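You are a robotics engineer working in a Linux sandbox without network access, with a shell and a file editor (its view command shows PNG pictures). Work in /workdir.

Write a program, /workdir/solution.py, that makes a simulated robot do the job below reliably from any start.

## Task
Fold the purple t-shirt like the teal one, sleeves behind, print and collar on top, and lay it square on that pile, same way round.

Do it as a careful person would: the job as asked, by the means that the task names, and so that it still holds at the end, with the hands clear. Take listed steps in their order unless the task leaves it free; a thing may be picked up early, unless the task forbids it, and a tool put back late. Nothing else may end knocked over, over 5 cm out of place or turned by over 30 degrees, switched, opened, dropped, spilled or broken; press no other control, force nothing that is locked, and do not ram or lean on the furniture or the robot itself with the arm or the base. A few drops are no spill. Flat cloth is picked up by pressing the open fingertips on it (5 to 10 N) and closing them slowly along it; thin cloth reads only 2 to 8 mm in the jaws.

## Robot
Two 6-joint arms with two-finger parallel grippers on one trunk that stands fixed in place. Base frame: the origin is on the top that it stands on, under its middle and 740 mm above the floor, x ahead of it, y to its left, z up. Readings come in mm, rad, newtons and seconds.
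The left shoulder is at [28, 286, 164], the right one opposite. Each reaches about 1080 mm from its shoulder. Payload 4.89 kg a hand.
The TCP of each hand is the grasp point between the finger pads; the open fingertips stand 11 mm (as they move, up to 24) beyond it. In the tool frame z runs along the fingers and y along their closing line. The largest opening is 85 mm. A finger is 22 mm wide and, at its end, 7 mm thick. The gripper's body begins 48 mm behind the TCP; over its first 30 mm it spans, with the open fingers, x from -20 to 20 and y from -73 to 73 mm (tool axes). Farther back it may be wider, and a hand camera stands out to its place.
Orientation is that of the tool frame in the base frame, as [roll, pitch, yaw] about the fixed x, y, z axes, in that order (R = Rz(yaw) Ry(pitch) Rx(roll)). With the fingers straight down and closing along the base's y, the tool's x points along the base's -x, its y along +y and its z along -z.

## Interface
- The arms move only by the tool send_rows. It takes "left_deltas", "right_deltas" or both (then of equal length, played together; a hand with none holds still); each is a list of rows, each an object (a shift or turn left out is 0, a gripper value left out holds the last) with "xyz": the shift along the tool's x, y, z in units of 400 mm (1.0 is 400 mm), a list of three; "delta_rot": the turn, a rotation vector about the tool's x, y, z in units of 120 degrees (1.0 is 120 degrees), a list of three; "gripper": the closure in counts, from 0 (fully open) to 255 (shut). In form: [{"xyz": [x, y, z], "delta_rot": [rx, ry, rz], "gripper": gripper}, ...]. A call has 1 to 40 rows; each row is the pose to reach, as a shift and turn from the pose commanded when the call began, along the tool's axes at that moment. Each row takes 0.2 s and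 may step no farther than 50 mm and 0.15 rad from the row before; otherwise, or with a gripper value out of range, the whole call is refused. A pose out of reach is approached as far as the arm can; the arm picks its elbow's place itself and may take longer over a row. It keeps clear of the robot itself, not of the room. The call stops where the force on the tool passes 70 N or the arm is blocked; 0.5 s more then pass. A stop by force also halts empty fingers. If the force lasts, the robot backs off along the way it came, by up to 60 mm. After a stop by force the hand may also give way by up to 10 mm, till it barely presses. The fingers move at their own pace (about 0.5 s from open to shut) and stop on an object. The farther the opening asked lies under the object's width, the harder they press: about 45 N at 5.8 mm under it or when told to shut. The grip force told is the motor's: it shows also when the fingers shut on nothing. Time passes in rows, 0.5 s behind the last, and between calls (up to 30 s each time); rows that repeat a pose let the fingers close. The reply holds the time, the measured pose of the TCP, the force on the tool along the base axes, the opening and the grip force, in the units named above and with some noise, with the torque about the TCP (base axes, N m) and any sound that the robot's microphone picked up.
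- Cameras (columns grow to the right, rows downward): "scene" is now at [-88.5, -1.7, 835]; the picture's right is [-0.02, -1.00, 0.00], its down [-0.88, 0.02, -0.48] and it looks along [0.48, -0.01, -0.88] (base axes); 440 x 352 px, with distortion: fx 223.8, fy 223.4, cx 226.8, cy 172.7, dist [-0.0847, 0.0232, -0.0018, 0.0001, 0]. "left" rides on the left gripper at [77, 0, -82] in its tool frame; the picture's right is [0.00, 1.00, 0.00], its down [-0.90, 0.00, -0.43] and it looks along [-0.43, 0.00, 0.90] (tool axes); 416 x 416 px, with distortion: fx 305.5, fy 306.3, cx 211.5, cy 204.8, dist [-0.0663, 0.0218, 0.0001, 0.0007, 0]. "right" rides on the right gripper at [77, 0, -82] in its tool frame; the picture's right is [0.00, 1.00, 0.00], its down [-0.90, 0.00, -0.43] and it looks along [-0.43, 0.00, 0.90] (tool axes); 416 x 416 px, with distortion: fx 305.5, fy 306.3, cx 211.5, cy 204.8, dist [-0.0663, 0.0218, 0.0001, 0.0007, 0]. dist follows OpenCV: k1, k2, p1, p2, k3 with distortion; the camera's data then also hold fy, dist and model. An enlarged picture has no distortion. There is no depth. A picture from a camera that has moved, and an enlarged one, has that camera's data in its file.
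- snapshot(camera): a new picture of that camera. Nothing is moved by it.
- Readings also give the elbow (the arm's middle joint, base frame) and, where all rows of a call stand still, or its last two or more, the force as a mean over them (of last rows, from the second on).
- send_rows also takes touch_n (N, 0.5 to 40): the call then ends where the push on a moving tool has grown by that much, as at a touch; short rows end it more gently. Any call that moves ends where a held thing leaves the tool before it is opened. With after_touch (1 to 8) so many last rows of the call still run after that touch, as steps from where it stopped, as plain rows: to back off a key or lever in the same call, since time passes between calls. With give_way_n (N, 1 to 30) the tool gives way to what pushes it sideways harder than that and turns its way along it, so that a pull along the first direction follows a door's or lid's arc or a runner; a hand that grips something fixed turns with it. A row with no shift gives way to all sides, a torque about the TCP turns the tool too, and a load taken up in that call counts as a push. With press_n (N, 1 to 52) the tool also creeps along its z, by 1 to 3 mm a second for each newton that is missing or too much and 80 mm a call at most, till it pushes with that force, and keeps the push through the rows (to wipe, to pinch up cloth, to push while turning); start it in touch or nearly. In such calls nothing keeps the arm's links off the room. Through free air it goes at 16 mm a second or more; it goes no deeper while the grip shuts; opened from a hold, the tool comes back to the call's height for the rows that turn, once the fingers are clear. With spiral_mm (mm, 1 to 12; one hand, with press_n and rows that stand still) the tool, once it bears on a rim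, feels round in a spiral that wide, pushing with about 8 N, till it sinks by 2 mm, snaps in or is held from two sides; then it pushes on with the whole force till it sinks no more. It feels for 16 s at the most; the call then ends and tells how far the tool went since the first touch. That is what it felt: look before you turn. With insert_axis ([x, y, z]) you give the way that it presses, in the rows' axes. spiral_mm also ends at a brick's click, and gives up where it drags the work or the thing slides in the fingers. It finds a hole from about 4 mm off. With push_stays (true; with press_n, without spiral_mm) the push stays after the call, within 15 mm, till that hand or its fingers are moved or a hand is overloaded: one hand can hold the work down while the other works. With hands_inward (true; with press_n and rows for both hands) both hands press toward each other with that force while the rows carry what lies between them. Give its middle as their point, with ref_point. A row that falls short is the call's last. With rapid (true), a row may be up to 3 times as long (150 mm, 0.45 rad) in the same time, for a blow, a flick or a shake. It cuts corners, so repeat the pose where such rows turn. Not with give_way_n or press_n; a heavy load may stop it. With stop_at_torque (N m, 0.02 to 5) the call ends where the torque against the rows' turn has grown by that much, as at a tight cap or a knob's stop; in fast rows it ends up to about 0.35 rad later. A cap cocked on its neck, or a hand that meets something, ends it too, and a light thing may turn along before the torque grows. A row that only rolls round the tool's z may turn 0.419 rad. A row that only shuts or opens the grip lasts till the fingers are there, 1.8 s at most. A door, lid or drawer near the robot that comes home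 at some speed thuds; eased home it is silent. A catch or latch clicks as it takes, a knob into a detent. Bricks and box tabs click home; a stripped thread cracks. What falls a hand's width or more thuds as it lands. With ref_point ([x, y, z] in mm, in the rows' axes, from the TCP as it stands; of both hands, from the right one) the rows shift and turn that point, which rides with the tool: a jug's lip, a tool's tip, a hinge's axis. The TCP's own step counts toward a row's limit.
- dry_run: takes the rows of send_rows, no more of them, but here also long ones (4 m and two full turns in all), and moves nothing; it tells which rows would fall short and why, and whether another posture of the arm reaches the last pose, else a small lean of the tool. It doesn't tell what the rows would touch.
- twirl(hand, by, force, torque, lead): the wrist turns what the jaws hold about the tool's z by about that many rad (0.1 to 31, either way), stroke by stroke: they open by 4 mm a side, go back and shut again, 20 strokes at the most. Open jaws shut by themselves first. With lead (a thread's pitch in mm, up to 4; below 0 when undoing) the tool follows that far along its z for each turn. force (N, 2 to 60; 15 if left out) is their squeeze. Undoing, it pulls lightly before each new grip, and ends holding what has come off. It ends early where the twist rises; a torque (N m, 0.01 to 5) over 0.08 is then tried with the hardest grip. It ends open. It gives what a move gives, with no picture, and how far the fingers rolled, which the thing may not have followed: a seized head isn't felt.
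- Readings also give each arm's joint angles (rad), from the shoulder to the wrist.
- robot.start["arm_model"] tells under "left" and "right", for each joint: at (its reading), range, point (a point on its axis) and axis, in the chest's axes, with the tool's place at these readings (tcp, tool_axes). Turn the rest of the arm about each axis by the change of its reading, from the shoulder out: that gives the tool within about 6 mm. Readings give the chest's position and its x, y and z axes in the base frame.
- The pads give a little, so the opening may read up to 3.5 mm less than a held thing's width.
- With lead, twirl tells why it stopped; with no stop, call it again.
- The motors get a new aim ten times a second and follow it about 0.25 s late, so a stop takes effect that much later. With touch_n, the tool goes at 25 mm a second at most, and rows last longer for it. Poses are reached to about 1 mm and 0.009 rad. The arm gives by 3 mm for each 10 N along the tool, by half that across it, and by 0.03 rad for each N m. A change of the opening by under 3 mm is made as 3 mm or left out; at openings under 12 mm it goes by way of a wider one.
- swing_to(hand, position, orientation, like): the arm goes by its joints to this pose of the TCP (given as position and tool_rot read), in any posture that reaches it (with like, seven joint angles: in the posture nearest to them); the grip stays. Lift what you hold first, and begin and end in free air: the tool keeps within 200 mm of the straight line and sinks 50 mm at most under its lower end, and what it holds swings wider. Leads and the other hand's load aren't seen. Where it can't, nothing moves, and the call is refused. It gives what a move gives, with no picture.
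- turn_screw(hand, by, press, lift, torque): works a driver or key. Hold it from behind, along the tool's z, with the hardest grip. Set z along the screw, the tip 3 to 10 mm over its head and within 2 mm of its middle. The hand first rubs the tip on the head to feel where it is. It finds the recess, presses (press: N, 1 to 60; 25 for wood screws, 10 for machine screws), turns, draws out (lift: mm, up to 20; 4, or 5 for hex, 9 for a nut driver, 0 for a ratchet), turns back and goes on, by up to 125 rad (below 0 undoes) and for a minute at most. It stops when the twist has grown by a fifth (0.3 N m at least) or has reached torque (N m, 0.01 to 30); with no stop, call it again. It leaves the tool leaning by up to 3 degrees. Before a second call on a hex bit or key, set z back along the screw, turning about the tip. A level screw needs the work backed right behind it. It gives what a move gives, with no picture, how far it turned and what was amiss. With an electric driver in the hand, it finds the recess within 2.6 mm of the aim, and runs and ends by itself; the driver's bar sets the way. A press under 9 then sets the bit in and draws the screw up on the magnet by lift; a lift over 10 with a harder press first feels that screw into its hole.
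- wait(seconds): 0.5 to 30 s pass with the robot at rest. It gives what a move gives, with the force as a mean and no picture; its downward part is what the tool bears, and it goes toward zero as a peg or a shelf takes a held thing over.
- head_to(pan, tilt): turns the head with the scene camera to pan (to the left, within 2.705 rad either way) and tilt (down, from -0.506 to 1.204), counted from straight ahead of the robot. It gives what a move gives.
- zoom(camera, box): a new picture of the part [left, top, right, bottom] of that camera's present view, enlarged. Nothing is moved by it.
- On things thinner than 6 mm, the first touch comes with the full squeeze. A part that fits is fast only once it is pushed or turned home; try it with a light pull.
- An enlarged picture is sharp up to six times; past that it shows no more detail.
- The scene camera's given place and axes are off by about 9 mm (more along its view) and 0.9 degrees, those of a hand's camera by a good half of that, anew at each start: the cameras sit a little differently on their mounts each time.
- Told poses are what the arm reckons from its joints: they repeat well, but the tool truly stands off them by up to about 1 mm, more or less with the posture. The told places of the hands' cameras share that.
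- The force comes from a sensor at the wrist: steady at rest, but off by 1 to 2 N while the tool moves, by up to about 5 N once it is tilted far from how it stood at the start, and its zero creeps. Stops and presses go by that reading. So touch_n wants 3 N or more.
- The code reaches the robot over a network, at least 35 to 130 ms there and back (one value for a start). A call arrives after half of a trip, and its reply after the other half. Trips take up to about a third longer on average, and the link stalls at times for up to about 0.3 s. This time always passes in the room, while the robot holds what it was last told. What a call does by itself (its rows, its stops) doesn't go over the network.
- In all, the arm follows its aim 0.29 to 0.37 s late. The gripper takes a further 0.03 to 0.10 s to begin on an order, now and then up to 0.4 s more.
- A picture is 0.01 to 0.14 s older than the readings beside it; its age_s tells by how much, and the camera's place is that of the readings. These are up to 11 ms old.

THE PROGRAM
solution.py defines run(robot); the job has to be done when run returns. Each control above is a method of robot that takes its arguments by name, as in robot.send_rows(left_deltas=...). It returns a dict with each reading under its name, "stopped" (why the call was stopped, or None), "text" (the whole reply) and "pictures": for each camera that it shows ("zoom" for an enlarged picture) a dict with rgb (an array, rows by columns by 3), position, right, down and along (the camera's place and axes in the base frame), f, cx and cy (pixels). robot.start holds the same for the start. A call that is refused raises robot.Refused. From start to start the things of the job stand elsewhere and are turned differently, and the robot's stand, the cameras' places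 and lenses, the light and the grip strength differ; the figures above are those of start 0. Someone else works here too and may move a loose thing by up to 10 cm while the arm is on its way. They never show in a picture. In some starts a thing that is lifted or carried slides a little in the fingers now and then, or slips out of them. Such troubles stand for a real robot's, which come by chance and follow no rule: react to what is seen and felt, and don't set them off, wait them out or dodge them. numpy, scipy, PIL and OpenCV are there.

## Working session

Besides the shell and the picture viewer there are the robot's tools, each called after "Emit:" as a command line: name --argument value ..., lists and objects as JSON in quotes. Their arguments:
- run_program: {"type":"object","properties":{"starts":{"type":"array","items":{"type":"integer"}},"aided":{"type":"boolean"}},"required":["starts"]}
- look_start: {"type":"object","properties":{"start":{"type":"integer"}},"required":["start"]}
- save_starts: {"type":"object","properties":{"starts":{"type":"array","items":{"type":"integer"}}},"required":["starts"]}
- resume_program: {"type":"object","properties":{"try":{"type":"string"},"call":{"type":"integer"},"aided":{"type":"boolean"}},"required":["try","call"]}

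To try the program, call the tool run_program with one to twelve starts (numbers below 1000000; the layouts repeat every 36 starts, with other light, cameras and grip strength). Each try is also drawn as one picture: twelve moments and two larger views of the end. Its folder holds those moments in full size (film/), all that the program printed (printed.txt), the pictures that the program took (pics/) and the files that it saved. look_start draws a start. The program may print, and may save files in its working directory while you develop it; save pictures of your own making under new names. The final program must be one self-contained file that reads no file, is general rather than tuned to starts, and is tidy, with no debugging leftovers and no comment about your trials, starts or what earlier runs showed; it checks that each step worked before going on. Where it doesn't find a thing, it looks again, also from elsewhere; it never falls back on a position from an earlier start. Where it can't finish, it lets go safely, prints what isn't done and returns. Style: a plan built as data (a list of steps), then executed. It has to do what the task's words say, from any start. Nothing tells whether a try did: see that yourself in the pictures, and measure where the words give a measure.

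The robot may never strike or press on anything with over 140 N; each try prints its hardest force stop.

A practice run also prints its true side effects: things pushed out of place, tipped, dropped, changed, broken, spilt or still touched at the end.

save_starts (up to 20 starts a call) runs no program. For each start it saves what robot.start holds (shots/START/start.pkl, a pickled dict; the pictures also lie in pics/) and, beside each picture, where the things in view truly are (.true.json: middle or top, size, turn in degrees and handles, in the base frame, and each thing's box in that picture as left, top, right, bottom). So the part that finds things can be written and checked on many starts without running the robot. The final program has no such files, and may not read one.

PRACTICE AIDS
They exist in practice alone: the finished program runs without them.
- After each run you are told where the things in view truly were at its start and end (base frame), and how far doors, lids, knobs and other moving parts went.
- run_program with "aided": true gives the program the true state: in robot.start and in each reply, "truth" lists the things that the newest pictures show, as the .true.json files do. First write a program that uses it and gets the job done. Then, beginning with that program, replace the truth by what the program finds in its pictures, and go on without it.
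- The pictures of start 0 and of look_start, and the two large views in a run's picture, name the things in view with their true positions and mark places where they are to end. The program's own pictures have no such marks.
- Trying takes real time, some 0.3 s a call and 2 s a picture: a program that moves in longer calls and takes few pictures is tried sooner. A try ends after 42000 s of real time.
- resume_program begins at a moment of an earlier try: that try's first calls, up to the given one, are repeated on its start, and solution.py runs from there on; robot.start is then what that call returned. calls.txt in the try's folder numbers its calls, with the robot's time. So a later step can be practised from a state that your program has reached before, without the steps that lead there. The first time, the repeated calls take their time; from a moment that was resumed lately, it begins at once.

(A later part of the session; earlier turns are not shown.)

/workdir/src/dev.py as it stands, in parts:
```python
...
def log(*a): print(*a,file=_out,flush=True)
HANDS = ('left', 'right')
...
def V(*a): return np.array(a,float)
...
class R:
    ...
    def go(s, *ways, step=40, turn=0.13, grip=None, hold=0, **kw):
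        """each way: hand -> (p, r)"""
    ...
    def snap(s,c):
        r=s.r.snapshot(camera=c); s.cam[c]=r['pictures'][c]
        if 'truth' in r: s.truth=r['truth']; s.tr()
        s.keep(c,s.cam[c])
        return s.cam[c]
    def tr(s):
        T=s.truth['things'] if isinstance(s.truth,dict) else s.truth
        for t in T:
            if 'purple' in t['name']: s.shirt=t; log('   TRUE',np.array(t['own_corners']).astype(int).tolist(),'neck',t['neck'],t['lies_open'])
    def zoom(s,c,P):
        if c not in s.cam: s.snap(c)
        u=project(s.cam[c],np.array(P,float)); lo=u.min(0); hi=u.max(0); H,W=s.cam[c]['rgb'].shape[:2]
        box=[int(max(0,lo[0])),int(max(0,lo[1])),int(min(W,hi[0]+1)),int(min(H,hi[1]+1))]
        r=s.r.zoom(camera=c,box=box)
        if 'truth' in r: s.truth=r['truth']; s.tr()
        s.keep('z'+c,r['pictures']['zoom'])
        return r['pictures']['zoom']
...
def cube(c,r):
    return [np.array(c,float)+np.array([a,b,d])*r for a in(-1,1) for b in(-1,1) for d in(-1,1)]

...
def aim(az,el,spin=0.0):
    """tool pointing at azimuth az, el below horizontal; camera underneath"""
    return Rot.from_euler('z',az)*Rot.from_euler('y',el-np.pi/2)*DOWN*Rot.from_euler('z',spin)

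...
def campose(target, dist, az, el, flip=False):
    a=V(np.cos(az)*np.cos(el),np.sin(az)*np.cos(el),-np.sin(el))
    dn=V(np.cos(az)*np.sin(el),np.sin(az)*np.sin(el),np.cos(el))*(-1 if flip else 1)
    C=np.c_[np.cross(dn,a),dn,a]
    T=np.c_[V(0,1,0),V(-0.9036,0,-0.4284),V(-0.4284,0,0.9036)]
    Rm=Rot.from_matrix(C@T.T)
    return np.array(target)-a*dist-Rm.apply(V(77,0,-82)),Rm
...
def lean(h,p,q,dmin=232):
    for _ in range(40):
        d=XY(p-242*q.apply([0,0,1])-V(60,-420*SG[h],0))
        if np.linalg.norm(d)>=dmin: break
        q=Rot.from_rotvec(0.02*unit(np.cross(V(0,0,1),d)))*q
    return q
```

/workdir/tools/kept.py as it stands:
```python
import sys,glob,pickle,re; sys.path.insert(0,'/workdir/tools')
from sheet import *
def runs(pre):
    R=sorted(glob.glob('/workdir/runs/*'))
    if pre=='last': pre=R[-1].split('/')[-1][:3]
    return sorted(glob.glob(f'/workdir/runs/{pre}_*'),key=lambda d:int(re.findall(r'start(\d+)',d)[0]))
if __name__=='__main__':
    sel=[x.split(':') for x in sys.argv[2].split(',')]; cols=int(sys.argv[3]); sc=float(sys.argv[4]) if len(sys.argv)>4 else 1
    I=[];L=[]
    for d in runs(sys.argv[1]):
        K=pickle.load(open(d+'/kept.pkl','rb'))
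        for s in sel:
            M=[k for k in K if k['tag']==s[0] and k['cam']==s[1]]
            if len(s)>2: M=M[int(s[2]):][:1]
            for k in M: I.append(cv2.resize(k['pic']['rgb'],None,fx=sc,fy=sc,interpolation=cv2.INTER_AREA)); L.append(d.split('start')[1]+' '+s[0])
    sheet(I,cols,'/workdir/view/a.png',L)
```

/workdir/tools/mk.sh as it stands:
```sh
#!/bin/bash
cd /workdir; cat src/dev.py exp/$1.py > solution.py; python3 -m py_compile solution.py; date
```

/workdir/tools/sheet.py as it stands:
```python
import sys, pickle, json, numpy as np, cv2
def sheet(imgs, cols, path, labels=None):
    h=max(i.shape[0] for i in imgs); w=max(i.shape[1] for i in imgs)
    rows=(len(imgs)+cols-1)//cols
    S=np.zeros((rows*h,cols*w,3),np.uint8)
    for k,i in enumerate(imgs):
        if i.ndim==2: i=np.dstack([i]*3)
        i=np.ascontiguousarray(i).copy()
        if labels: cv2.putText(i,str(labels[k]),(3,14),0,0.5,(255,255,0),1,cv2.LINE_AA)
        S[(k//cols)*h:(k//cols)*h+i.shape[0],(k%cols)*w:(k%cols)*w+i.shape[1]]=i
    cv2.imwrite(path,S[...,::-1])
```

View /workdir/view/b.png

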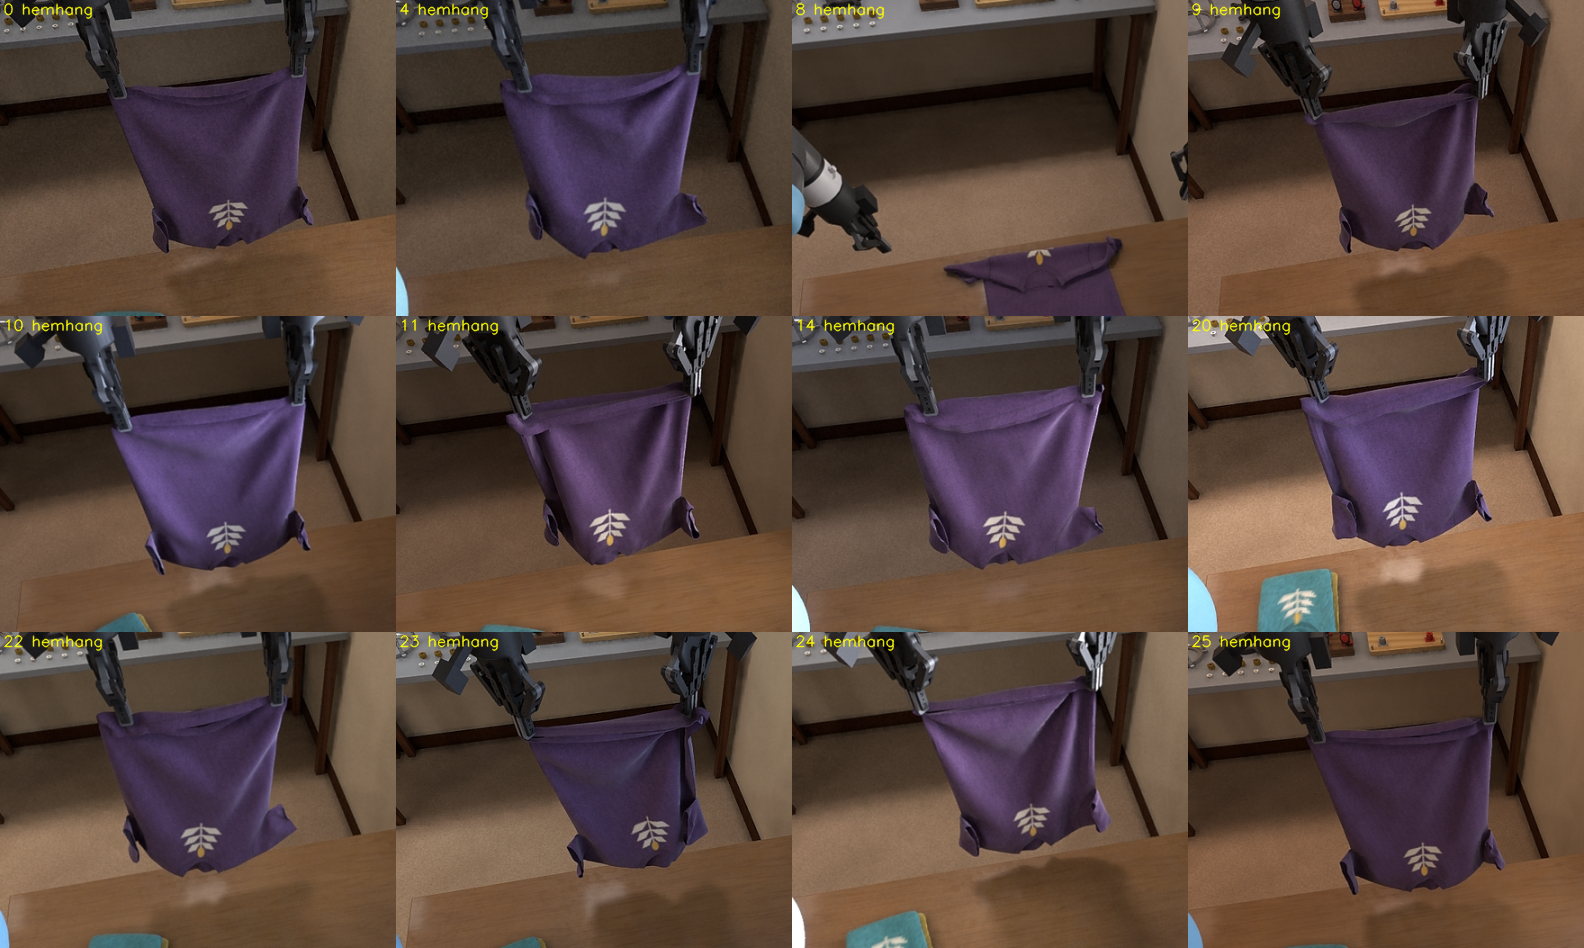

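View /workdir/view/c.png

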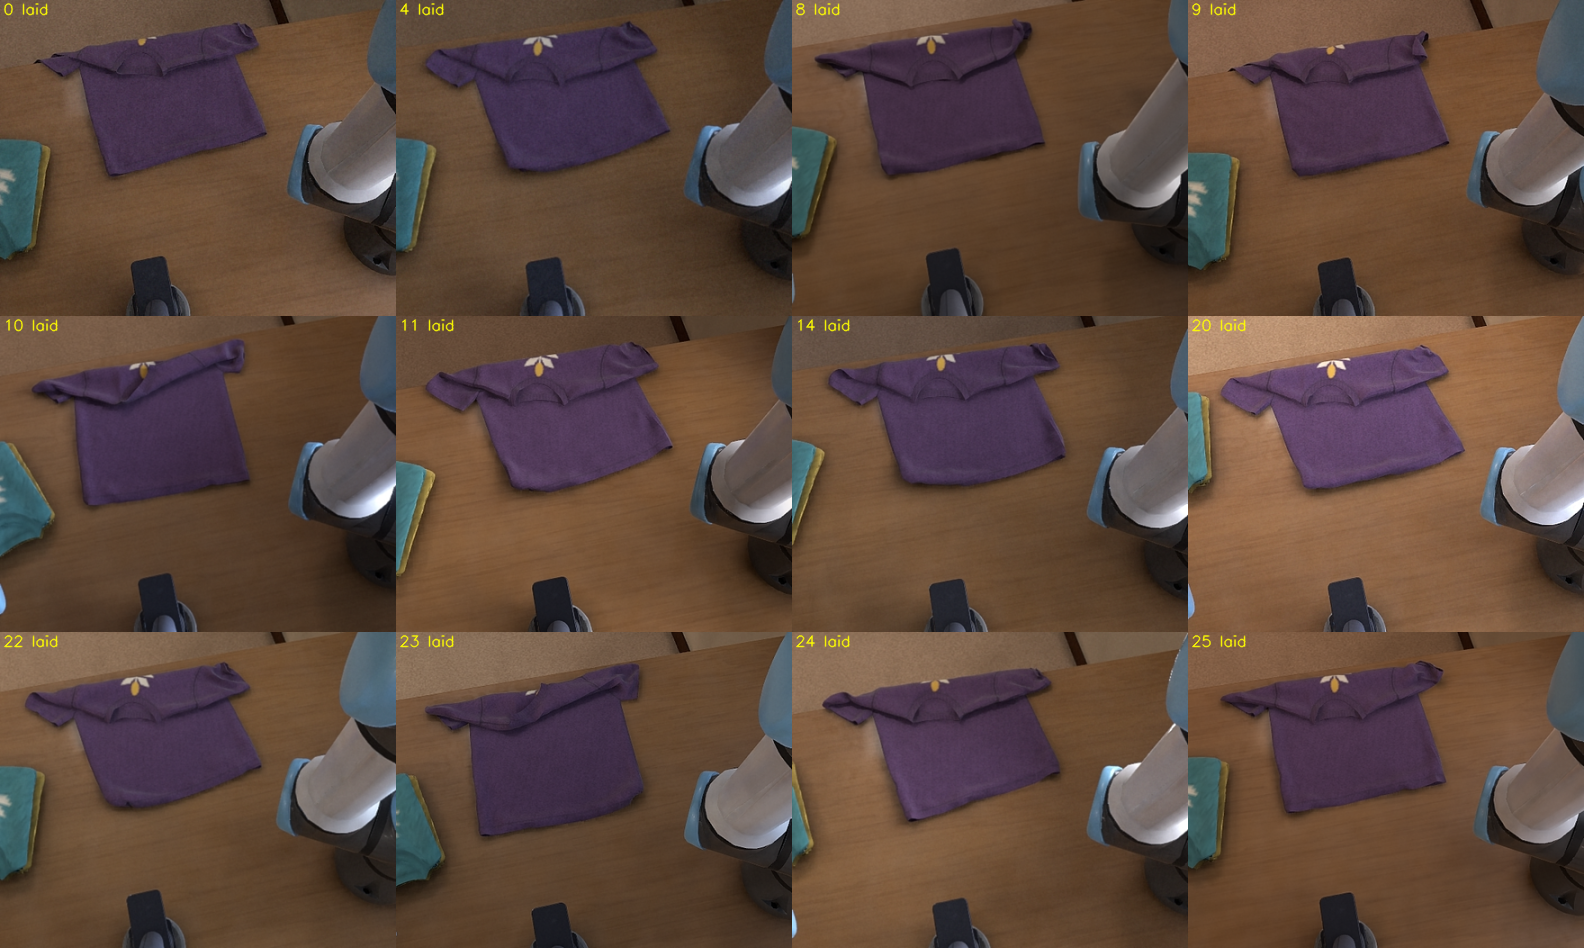

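View /workdir/view/a.png

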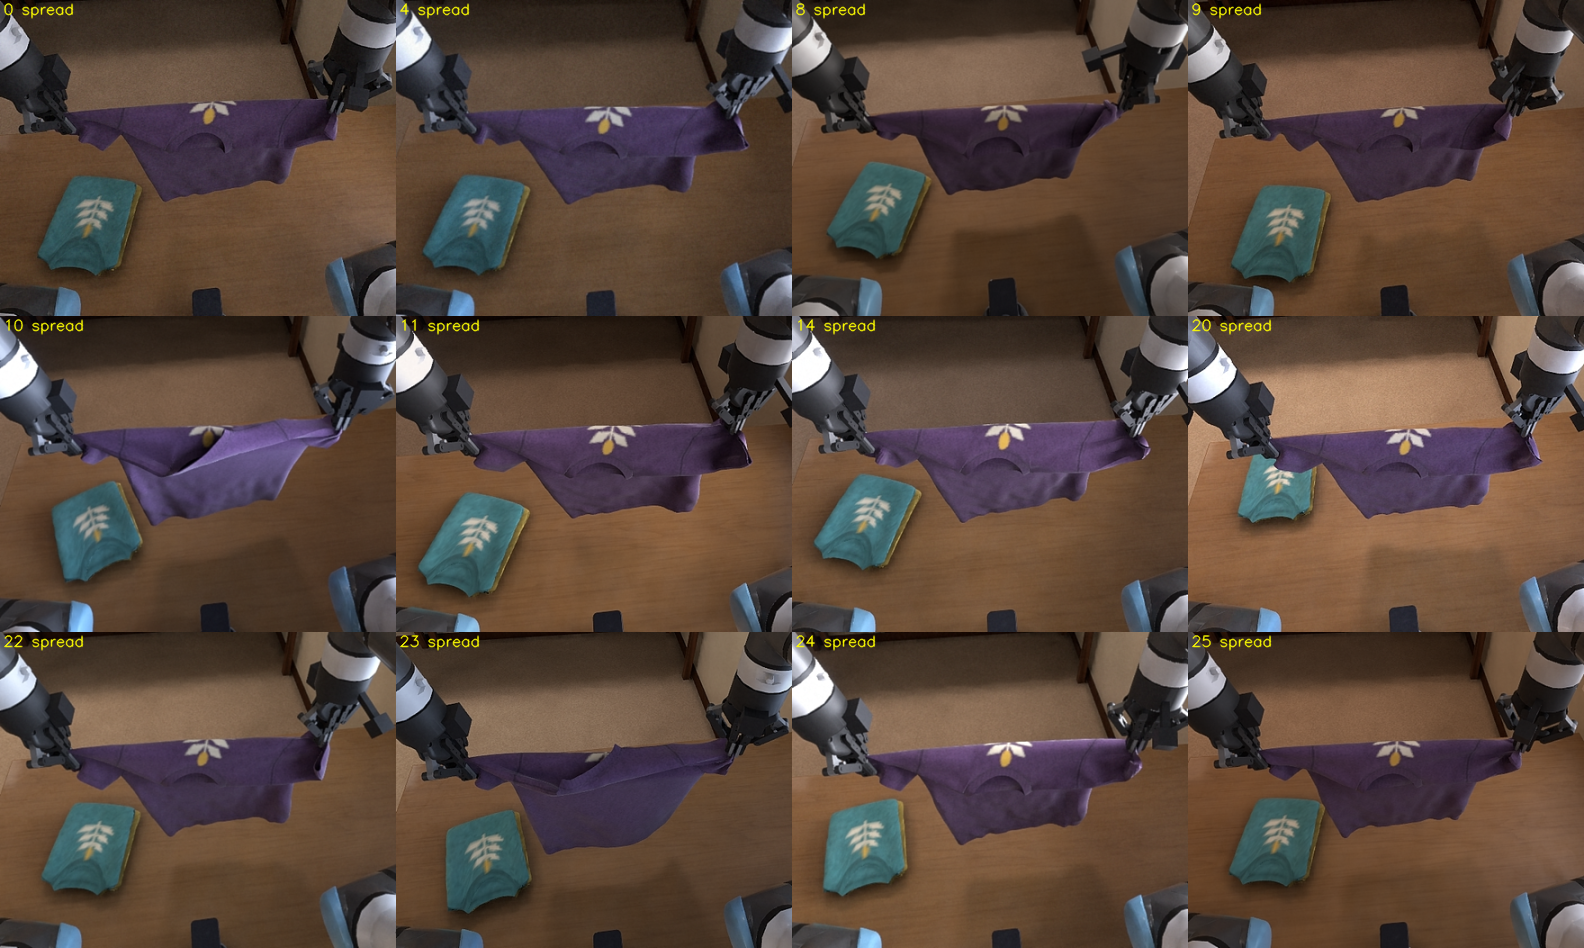

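```bash
cd /workdir; python3 tools/kept.py 010 hang:zscene:0,hang:left:0,hang:left:-1 9 0.5; cp view/a.png view/b.png; python3 tools/kept.py 010 flat:right,packet:right 6 0.62; cp view/a.png view/c.png; grep -h tips runs/010_*/printed.txt
```

```text
tips [  60.    7. -459.] [ -16.   41. -463.] 1.15
tips [  29.  -45. -460.] [  42.   36. -463.] -0.16
tips [ -15.  109. -476.] [   3.  -31. -476.] -3.01
tips [ -91.  -33. -484.] [  26.  -12. -478.] -1.39
tips [  32.  -41. -439.] [  65.   48. -447.] -0.36
tips [  44.  -33. -455.] [  14.   36. -461.] 0.41
tips [  40.  -33. -445.] [  34.   58. -453.] 0.07
tips [  75.  -18. -438.] [  30.   55. -448.] 0.55
tips [ -38.   75. -474.] [   8.  -34. -470.] -2.74
tips [ -97.  -13. -477.] [  14.   -1. -473.] -1.46
tips [  62.    3. -460.] [  -5.   44. -465.] 1.02
tips [  19.  -47. -463.] [  49.   24. -467.] -0.4
tips [  77.   27. -470.] [ -25.   41. -469.] 1.43
tips [  69.  -17. -476.] [ -17.   31. -472.] 1.06
tips [  27.  -36. -441.] [  70.   38. -448.] -0.53
tips [  68.   95. -465.] [  -8.   13. -470.] 2.39
tips [ -26.  -85. -476.] [  31.   11. -472.] -0.54
tips [  65.   37. -455.] [  -8.   26. -463.] 1.72
tips [   2.  -53. -459.] [  54.   10. -463.] -0.69
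```

View /workdir/view/b.png

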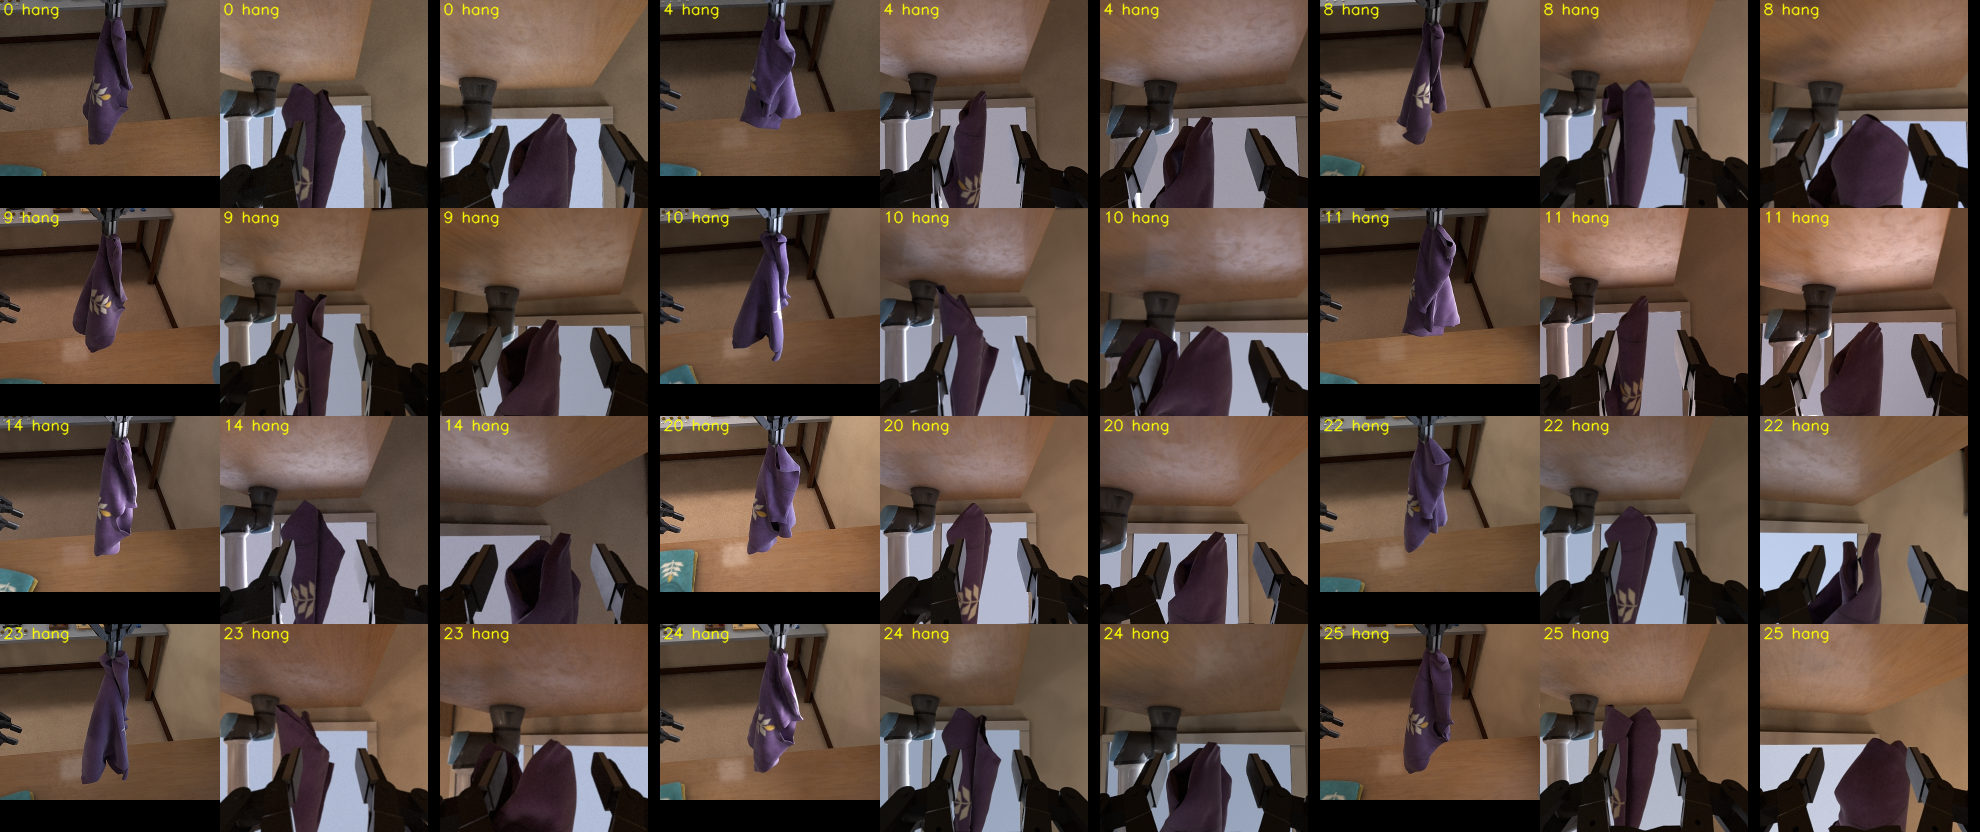

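View /workdir/view/c.png

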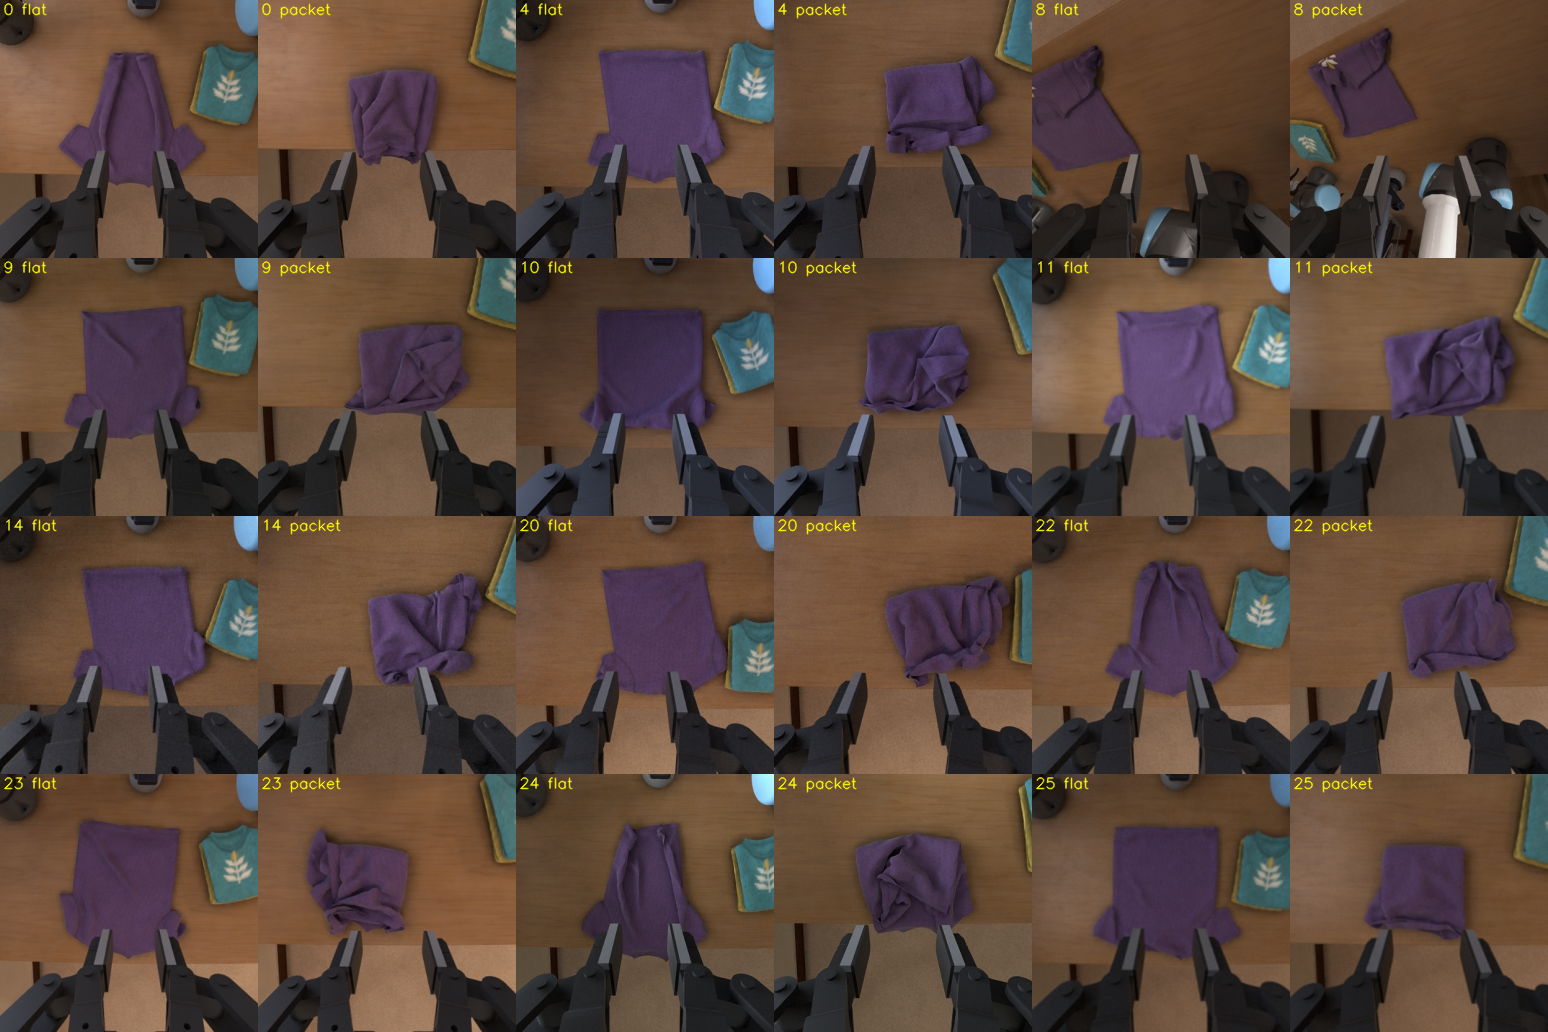

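```bash
cd /workdir; cat > exp/e6.py <<'EOF'
def dry(r,tag,way):
    a={}
    for h,(p,q) in way.items():
        p0,r0=r.cmd[h]
        a[h+'_deltas']=[dict(xyz=list(r0.inv().apply(p-p0)/400),delta_rot=list((r0.inv()*q).as_rotvec()/np.radians(120)))]
    try: t=r.r.dry_run(**a)
    except Exception as e: t={'text':repr(e)}
    log('DRY',tag,{k:v for k,v in t.items() if k in('text','stopped')}, list(t)[:8] if tag=='a' else '')
def run(robot):
    r=R(robot); r.truth=robot.start['truth']; r.tr()
    robot.head_to(pan=0.0,tilt=1.1)
    P={h:(V(330,-SG[h]*660,330),aim(SG[h]*0.6,1.4)) for h in HANDS}
    r.go(P,step=49,grip=255); r.tag='park'
    r.snap('scene'); r.zoom('scene',[V(x,y,0) for x in(40,700) for y in (-450,450)])
    for h in HANDS:
        for x,y in ((200,150),(430,200)):
            p=V(x,-SG[h]*y,150)
            r.go({h:(p+V(0,0,100),aim(SG[h]*(1.57 if x>300 else 2.2),0.8))},{h:(p,None)},step=49,hold=1); r.tag='tip'+h
            r.snap('scene'); r.zoom('scene',cube(p,60))
        r.go({h:P[h]},step=49)
    r.tag='post'
    r.go({'right':campose(V(0,0,350),600,2.6,0.15)},step=49); r.snap('right')
    r.go({'right':(V(400,-200,300),aim(1.57,1.5)),'left':(V(400,100,300),aim(-1.57,1.5))},step=49)
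    dry(r,'a',{'right':(V(80,-200,30),aim(1.57,1.7)),'left':(V(80,80,30),aim(-1.57,1.57))})
    for x in (60,80,100,130,160):
        for yc in (0,-60,-120):
            dry(r,f'hem {x} {yc}',{'right':(V(x,yc-140,30),lean('right',V(x,yc-140,30),aim(1.57,1.57),245)),'left':(V(x,yc+140,30),aim(-1.57,1.57))})
            dry(r,f'hemup {x} {yc}',{'right':(V(x,yc-66,30),aim(1.57,1.45)),'left':(V(x,yc+66,30),aim(-1.57,1.45))})
            dry(r,f'Lin {x} {yc}',{'left':(V(x,yc+40,30),aim(-1.57,1.57))})
            dry(r,f'Rin {x} {yc}',{'right':(V(x,yc-40,30),aim(1.57,1.57)),'left':(V(400,300,300),aim(-1.57,1.5))})
EOF
tools/mk.sh e6; python3 tools/mock.py 0 | head
```

```text
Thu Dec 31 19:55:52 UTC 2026
```

Emit:
run_program --starts '[0,2,5,18,20,32]' --aided true

```text
start 0: the program ran to its end; ended at 32 s after 82 calls; force stops 1, the hardest at 112 N; side effects: none; picture: runs/011_start0/film.png
truly, at the start (base frame, mm): purple t-shirt middle [348.0, -59.0, 24.0], its own corners (two of the hem, then the upper outer ends) [[372.0, -40.0, 1.0], [347.0, -38.0, 1.0], [313.0, -101.0, 1.0], [328.0, 21.0, 7.0]], the middle of its top edge [373.0, -114.0, 10.0], 23% lying open; folded teal t-shirt middle [256.0, 260.0, 31.0], turned 77.0 degrees; folded yellow t-shirt middle [257.0, 259.0, 10.0], turned 75.0 degrees
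truly, at the end (base frame, mm): purple t-shirt middle [348.0, -59.0, 24.0], its own corners (two of the hem, then the upper outer ends) [[372.0, -40.0, 1.0], [347.0, -38.0, 1.0], [313.0, -101.0, 1.0], [328.0, 21.0, 7.0]], the middle of its top edge [373.0, -114.0, 10.0], 23% lying open; folded teal t-shirt middle [256.0, 260.0, 31.0], turned 77.0 degrees; folded yellow t-shirt middle [257.0, 259.0, 10.0], turned 75.0 degrees
SHORT left 4.0 [330. 660. 330.] [351.5, 608.6, 330.1] stopped in row 11 (right hand): the force on the tool passed its limit at 112 N (the readings are from after the stop); the commanded pose is now the measured one
SHORT right 4.0 [ 330. -660.  330.] [350.1, -612.7, 332.0] stopped in row 11 (right hand): the force on the tool passed its limit at 112 N (the readings are from after the stop); the commanded pose is now the measured one
SHORT right 24.4 [ 330. -660.  330.] [345.0, -579.8, 299.8] stopped in row 11 (right hand): the arm was blocked (hand on something outside); the commanded pose is now the measured one
SHORT right 25.3 [ 413. -249.  458.] [345.7, -578.2, 300.8] stopped in row 2 (right hand): the arm was blocked; the commanded pose is now the measured one

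start 2: the program ran to its end; ended at 36 s after 82 calls; force stops 1, the hardest at 82 N; side effects: none; picture: runs/011_start2/film.png
truly, at the start (base frame, mm): purple t-shirt middle [257.0, -36.0, 24.0], its own corners (two of the hem, then the upper outer ends) [[288.0, -38.0, 1.0], [270.0, -20.0, 1.0], [203.0, -45.0, 1.0], [295.0, 37.0, 7.0]], the middle of its top edge [240.0, -95.0, 10.0], 23% lying open
truly, at the end (base frame, mm): purple t-shirt middle [257.0, -36.0, 24.0], its own corners (two of the hem, then the upper outer ends) [[288.0, -38.0, 1.0], [270.0, -20.0, 1.0], [203.0, -45.0, 1.0], [295.0, 37.0, 7.0]], the middle of its top edge [240.0, -95.0, 10.0], 23% lying open; folded teal t-shirt middle [125.0, 217.0, 31.0], turned 106.0 degrees; folded yellow t-shirt middle [126.0, 209.0, 10.0], turned 104.0 degrees
SHORT left 4.2 [330. 660. 330.] [342.1, 606.3, 330.1] stopped in row 12 (right hand): the force on the tool passed its limit at 82 N (the readings are from after the stop); the commanded pose is now the measured one
SHORT right 4.2 [ 330. -660.  330.] [356.8, -618.2, 321.4] stopped in row 12 (right hand): the force on the tool passed its limit at 82 N (the readings are from after the stop); the commanded pose is now the measured one
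SHORT right 24.4 [ 330. -660.  330.] [344.8, -583.0, 300.4] stopped in row 11 (right hand): the arm was blocked (hand on something outside); the commanded pose is now the measured one

start 5: the program ran to its end; ended at 42 s after 82 calls; force stops 0; side effects: none; picture: runs/011_start5/film.png
truly, at the start (base frame, mm): purple t-shirt middle [320.0, -120.0, 24.0], its own corners (two of the hem, then the upper outer ends) [[349.0, -111.0, 1.0], [326.0, -100.0, 1.0], [271.0, -145.0, 1.0], [333.0, -38.0, 7.0]], the middle of its top edge [322.0, -180.0, 10.0], 24% lying open
truly, at the end (base frame, mm): purple t-shirt middle [320.0, -120.0, 24.0], its own corners (two of the hem, then the upper outer ends) [[349.0, -111.0, 1.0], [326.0, -100.0, 1.0], [271.0, -145.0, 1.0], [333.0, -38.0, 7.0]], the middle of its top edge [322.0, -180.0, 10.0], 24% lying open; folded teal t-shirt middle [287.0, 246.0, 31.0], turned 102.0 degrees; folded yellow t-shirt middle [287.0, 237.0, 10.0], turned 99.0 degrees

start 18: the program ran to its end; ended at 37 s after 82 calls; force stops 0; side effects: none; picture: runs/011_start18/film.png
truly, at the start (base frame, mm): purple t-shirt middle [121.0, 156.0, 24.0], its own corners (two of the hem, then the upper outer ends) [[97.0, 137.0, 1.0], [122.0, 135.0, 1.0], [157.0, 197.0, 1.0], [140.0, 75.0, 7.0]], the middle of its top edge [96.0, 211.0, 10.0], 23% lying open
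truly, at the end (base frame, mm): purple t-shirt middle [121.0, 156.0, 24.0], its own corners (two of the hem, then the upper outer ends) [[97.0, 137.0, 1.0], [122.0, 135.0, 1.0], [157.0, 197.0, 1.0], [140.0, 75.0, 7.0]], the middle of its top edge [96.0, 211.0, 10.0], 23% lying open; folded teal t-shirt middle [269.0, -278.0, 31.0], turned -121.0 degrees; folded yellow t-shirt middle [267.0, -269.0, 10.0], turned -123.0 degrees

start 20: the program ran to its end; ended at 42 s after 82 calls; force stops 0; side effects: none; picture: runs/011_start20/film.png
truly, at the start (base frame, mm): purple t-shirt middle [369.0, -79.0, 24.0], its own corners (two of the hem, then the upper outer ends) [[398.0, -67.0, 1.0], [374.0, -58.0, 1.0], [324.0, -109.0, 1.0], [373.0, 4.0, 7.0]], the middle of its top edge [378.0, -139.0, 10.0], 23% lying open; folded teal t-shirt middle [421.0, 305.0, 31.0], turned 89.0 degrees; folded yellow t-shirt middle [423.0, 304.0, 10.0], turned 86.0 degrees
truly, at the end (base frame, mm): purple t-shirt middle [369.0, -79.0, 24.0], its own corners (two of the hem, then the upper outer ends) [[398.0, -67.0, 1.0], [374.0, -58.0, 1.0], [324.0, -109.0, 1.0], [373.0, 4.0, 7.0]], the middle of its top edge [378.0, -139.0, 10.0], 23% lying open; folded teal t-shirt middle [421.0, 305.0, 31.0], turned 89.0 degrees; folded yellow t-shirt middle [423.0, 304.0, 10.0], turned 86.0 degrees

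start 32: the program ran to its end; ended at 39 s after 82 calls; force stops 2, the hardest at 88 N; side effects: none; picture: runs/011_start32/film.png
truly, at the start (base frame, mm): purple t-shirt middle [179.0, -66.0, 24.0], its own corners (two of the hem, then the upper outer ends) [[206.0, -53.0, 1.0], [182.0, -46.0, 1.0], [136.0, -99.0, 1.0], [178.0, 16.0, 7.0]], the middle of its top edge [191.0, -126.0, 10.0], 23% lying open
truly, at the end (base frame, mm): purple t-shirt middle [179.0, -66.0, 24.0], its own corners (two of the hem, then the upper outer ends) [[206.0, -53.0, 1.0], [182.0, -46.0, 1.0], [136.0, -99.0, 1.0], [178.0, 16.0, 7.0]], the middle of its top edge [191.0, -126.0, 10.0], 23% lying open
SHORT left 4.7 [330. 660. 330.] [354.2, 594.3, 328.3] stopped in row 14 (right hand): the force on the tool passed its limit at 88 N (the readings are from after the stop); the commanded pose is now the measured one
SHORT right 4.7 [ 330. -660.  330.] [355.0, -615.0, 323.7] stopped in row 14 (right hand): the force on the tool passed its limit at 88 N (the readings are from after the stop); the commanded pose is now the measured one
SHORT right 25.5 [ 330. -660.  330.] [345.6, -578.5, 299.7] stopped in row 11 (right hand): the force on the tool passed its limit at 70 N (the readings are from after the stop); the commanded pose is now the measured one
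```

```bash
cd /workdir; python3 tools/kept.py 011 park:scene,park:zscene,post:right 6 0.7; cp view/a.png view/b.png; python3 tools/kept.py 011 tipleft:zscene,tipright:zscene 8 0.5; grep DRY runs/011_start5/log.txt | cut -c1-330 | head -40
```

```text
DRY a {'stopped': None, 'text': 'every row is in reach'} ['stopped', 'text', 'every row is in reach', 'truth', 'pictures']
DRY hem 60 0 {'stopped': None, 'text': 'every row is in reach'} 
DRY hemup 60 0 {'stopped': None, 'text': 'every row is in reach'} 
DRY Lin 60 0 {'stopped': None, 'text': "left hand would fall short: row 1 (row 1: the arm would meet the robot's body; short by 12.0 mm and 0.0 rad; no clear posture reaches the last pose from here; it does with the tool turned by [0.0, 0.262, 0.0] rad about the base axes)"} 
DRY Rin 60 0 {'stopped': None, 'text': "right hand would fall short: row 1 (row 1: the arm would meet the robot's body; short by 10.0 mm and 0.0 rad; no clear posture reaches the last pose from here; it does with the tool turned by [0.0, 0.262, 0.0] rad about the base axes)"} 
DRY hem 60 -60 {'stopped': None, 'text': 'every row is in reach'} 
DRY hemup 60 -60 {'stopped': None, 'text': "left hand would fall short: row 1 (row 1: the arm would meet the robot's body; short by 26.0 mm and 0.0 rad; no clear posture reaches the last pose from here)"} 
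DRY Lin 60 -60 {'stopped': None, 'text': "left hand would fall short: row 1 (row 1: the arm would meet the robot's body; short by 28.0 mm and 0.0 rad; no clear posture reaches the last pose from here)"} 
DRY Rin 60 -60 {'stopped': None, 'text': 'every row is in reach'} 
DRY hem 60 -120 {'stopped': None, 'text': "left hand would fall short: row 1 (row 1: the arm would meet the robot's body; short by 26.0 mm and 0.0 rad; no clear posture reaches the last pose from here)"} 
DRY hemup 60 -120 {'stopped': None, 'text': "left hand would fall short: row 1 (row 1: the arm would meet the robot's body; short by 13.0 mm and 0.0 rad; no clear posture reaches the last pose from here; it does with the tool turned by [0.0, 0.262, -0.035] rad about the base axes)\nright hand would fall short: row 1 (row 1: the 
DRY Lin 60 -120 {'stopped': None, 'text': 'every row is in reach'} 
DRY Rin 60 -120 {'stopped': None, 'text': 'every row is in reach'} 
DRY hem 80 0 {'stopped': None, 'text': 'every row is in reach'} 
DRY hemup 80 0 {'stopped': None, 'text': 'every row is in reach'} 
DRY Lin 80 0 {'stopped': None, 'text': 'every row is in reach'} 
DRY Rin 80 0 {'stopped': None, 'text': 'every row is in reach'} 
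DRY hem 80 -60 {'stopped': None, 'text': 'every row is in reach'} 
DRY hemup 80 -60 {'stopped': None, 'text': "left hand would fall short: row 1 (row 1: the arm would meet the robot's body; short by 10.0 mm and 0.0 rad; no clear posture reaches the last pose from here; it does with the tool turned by [0.0, 0.262, -0.035] rad about the base axes)"} 
DRY Lin 80 -60 {'stopped': None, 'text': "left hand would fall short: row 1 (row 1: the arm would meet the robot's body; short by 12.0 mm and 0.0 rad; no clear posture reaches the last pose from here; it does with the tool turned by [0.0, 0.262, 0.0] rad about the base axes)"} 
DRY Rin 80 -60 {'stopped': None, 'text': 'every row is in reach'} 
DRY hem 80 -120 {'stopped': None, 'text': "left hand would fall short: row 1 (row 1: the arm would meet the robot's body; short by 10.0 mm and 0.0 rad; no clear posture reaches the last pose from here; it does with the tool turned by [0.0, 0.262, 0.0] rad about the base axes)"} 
DRY hemup 80 -120 {'stopped': None, 'text': "right hand would fall short: row 1 (row 1: the arm would meet the robot's body; short by 61.0 mm and 0.0 rad; another posture of the arm reaches the last pose)"} 
DRY Lin 80 -120 {'stopped': None, 'text': 'every row is in reach'} 
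DRY Rin 80 -120 {'stopped': None, 'text': 'every row is in reach'} 
DRY hem 100 0 {'stopped': None, 'text': 'every row is in reach'} 
DRY hemup 100 0 {'stopped': None, 'text': 'every row is in reach'} 
DRY Lin 100 0 {'stopped': None, 'text': 'every row is in reach'} 
DRY Rin 100 0 {'stopped': None, 'text': 'every row is in reach'} 
DRY hem 100 -60 {'stopped': None, 'text': 'every row is in reach'} 
DRY hemup 100 -60 {'stopped': None, 'text': 'every row is in reach'} 
DRY Lin 100 -60 {'stopped': None, 'text': 'every row is in reach'} 
DRY Rin 100 -60 {'stopped': None, 'text': 'every row is in reach'} 
DRY hem 100 -120 {'stopped': None, 'text': 'every row is in reach'} 
DRY hemup 100 -120 {'stopped': None, 'text': "right hand would fall short: row 1 (row 1: the arm would meet the robot's body; short by 53.0 mm and 0.0 rad; another posture of the arm reaches the last pose)"} 
DRY Lin 100 -120 {'stopped': None, 'text': 'every row is in reach'} 
DRY Rin 100 -120 {'stopped': None, 'text': 'every row is in reach'} 
DRY hem 130 0 {'stopped': None, 'text': 'every row is in reach'} 
DRY hemup 130 0 {'stopped': None, 'text': 'every row is in reach'} 
DRY Lin 130 0 {'stopped': None, 'text': 'every row is in reach'} 
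```

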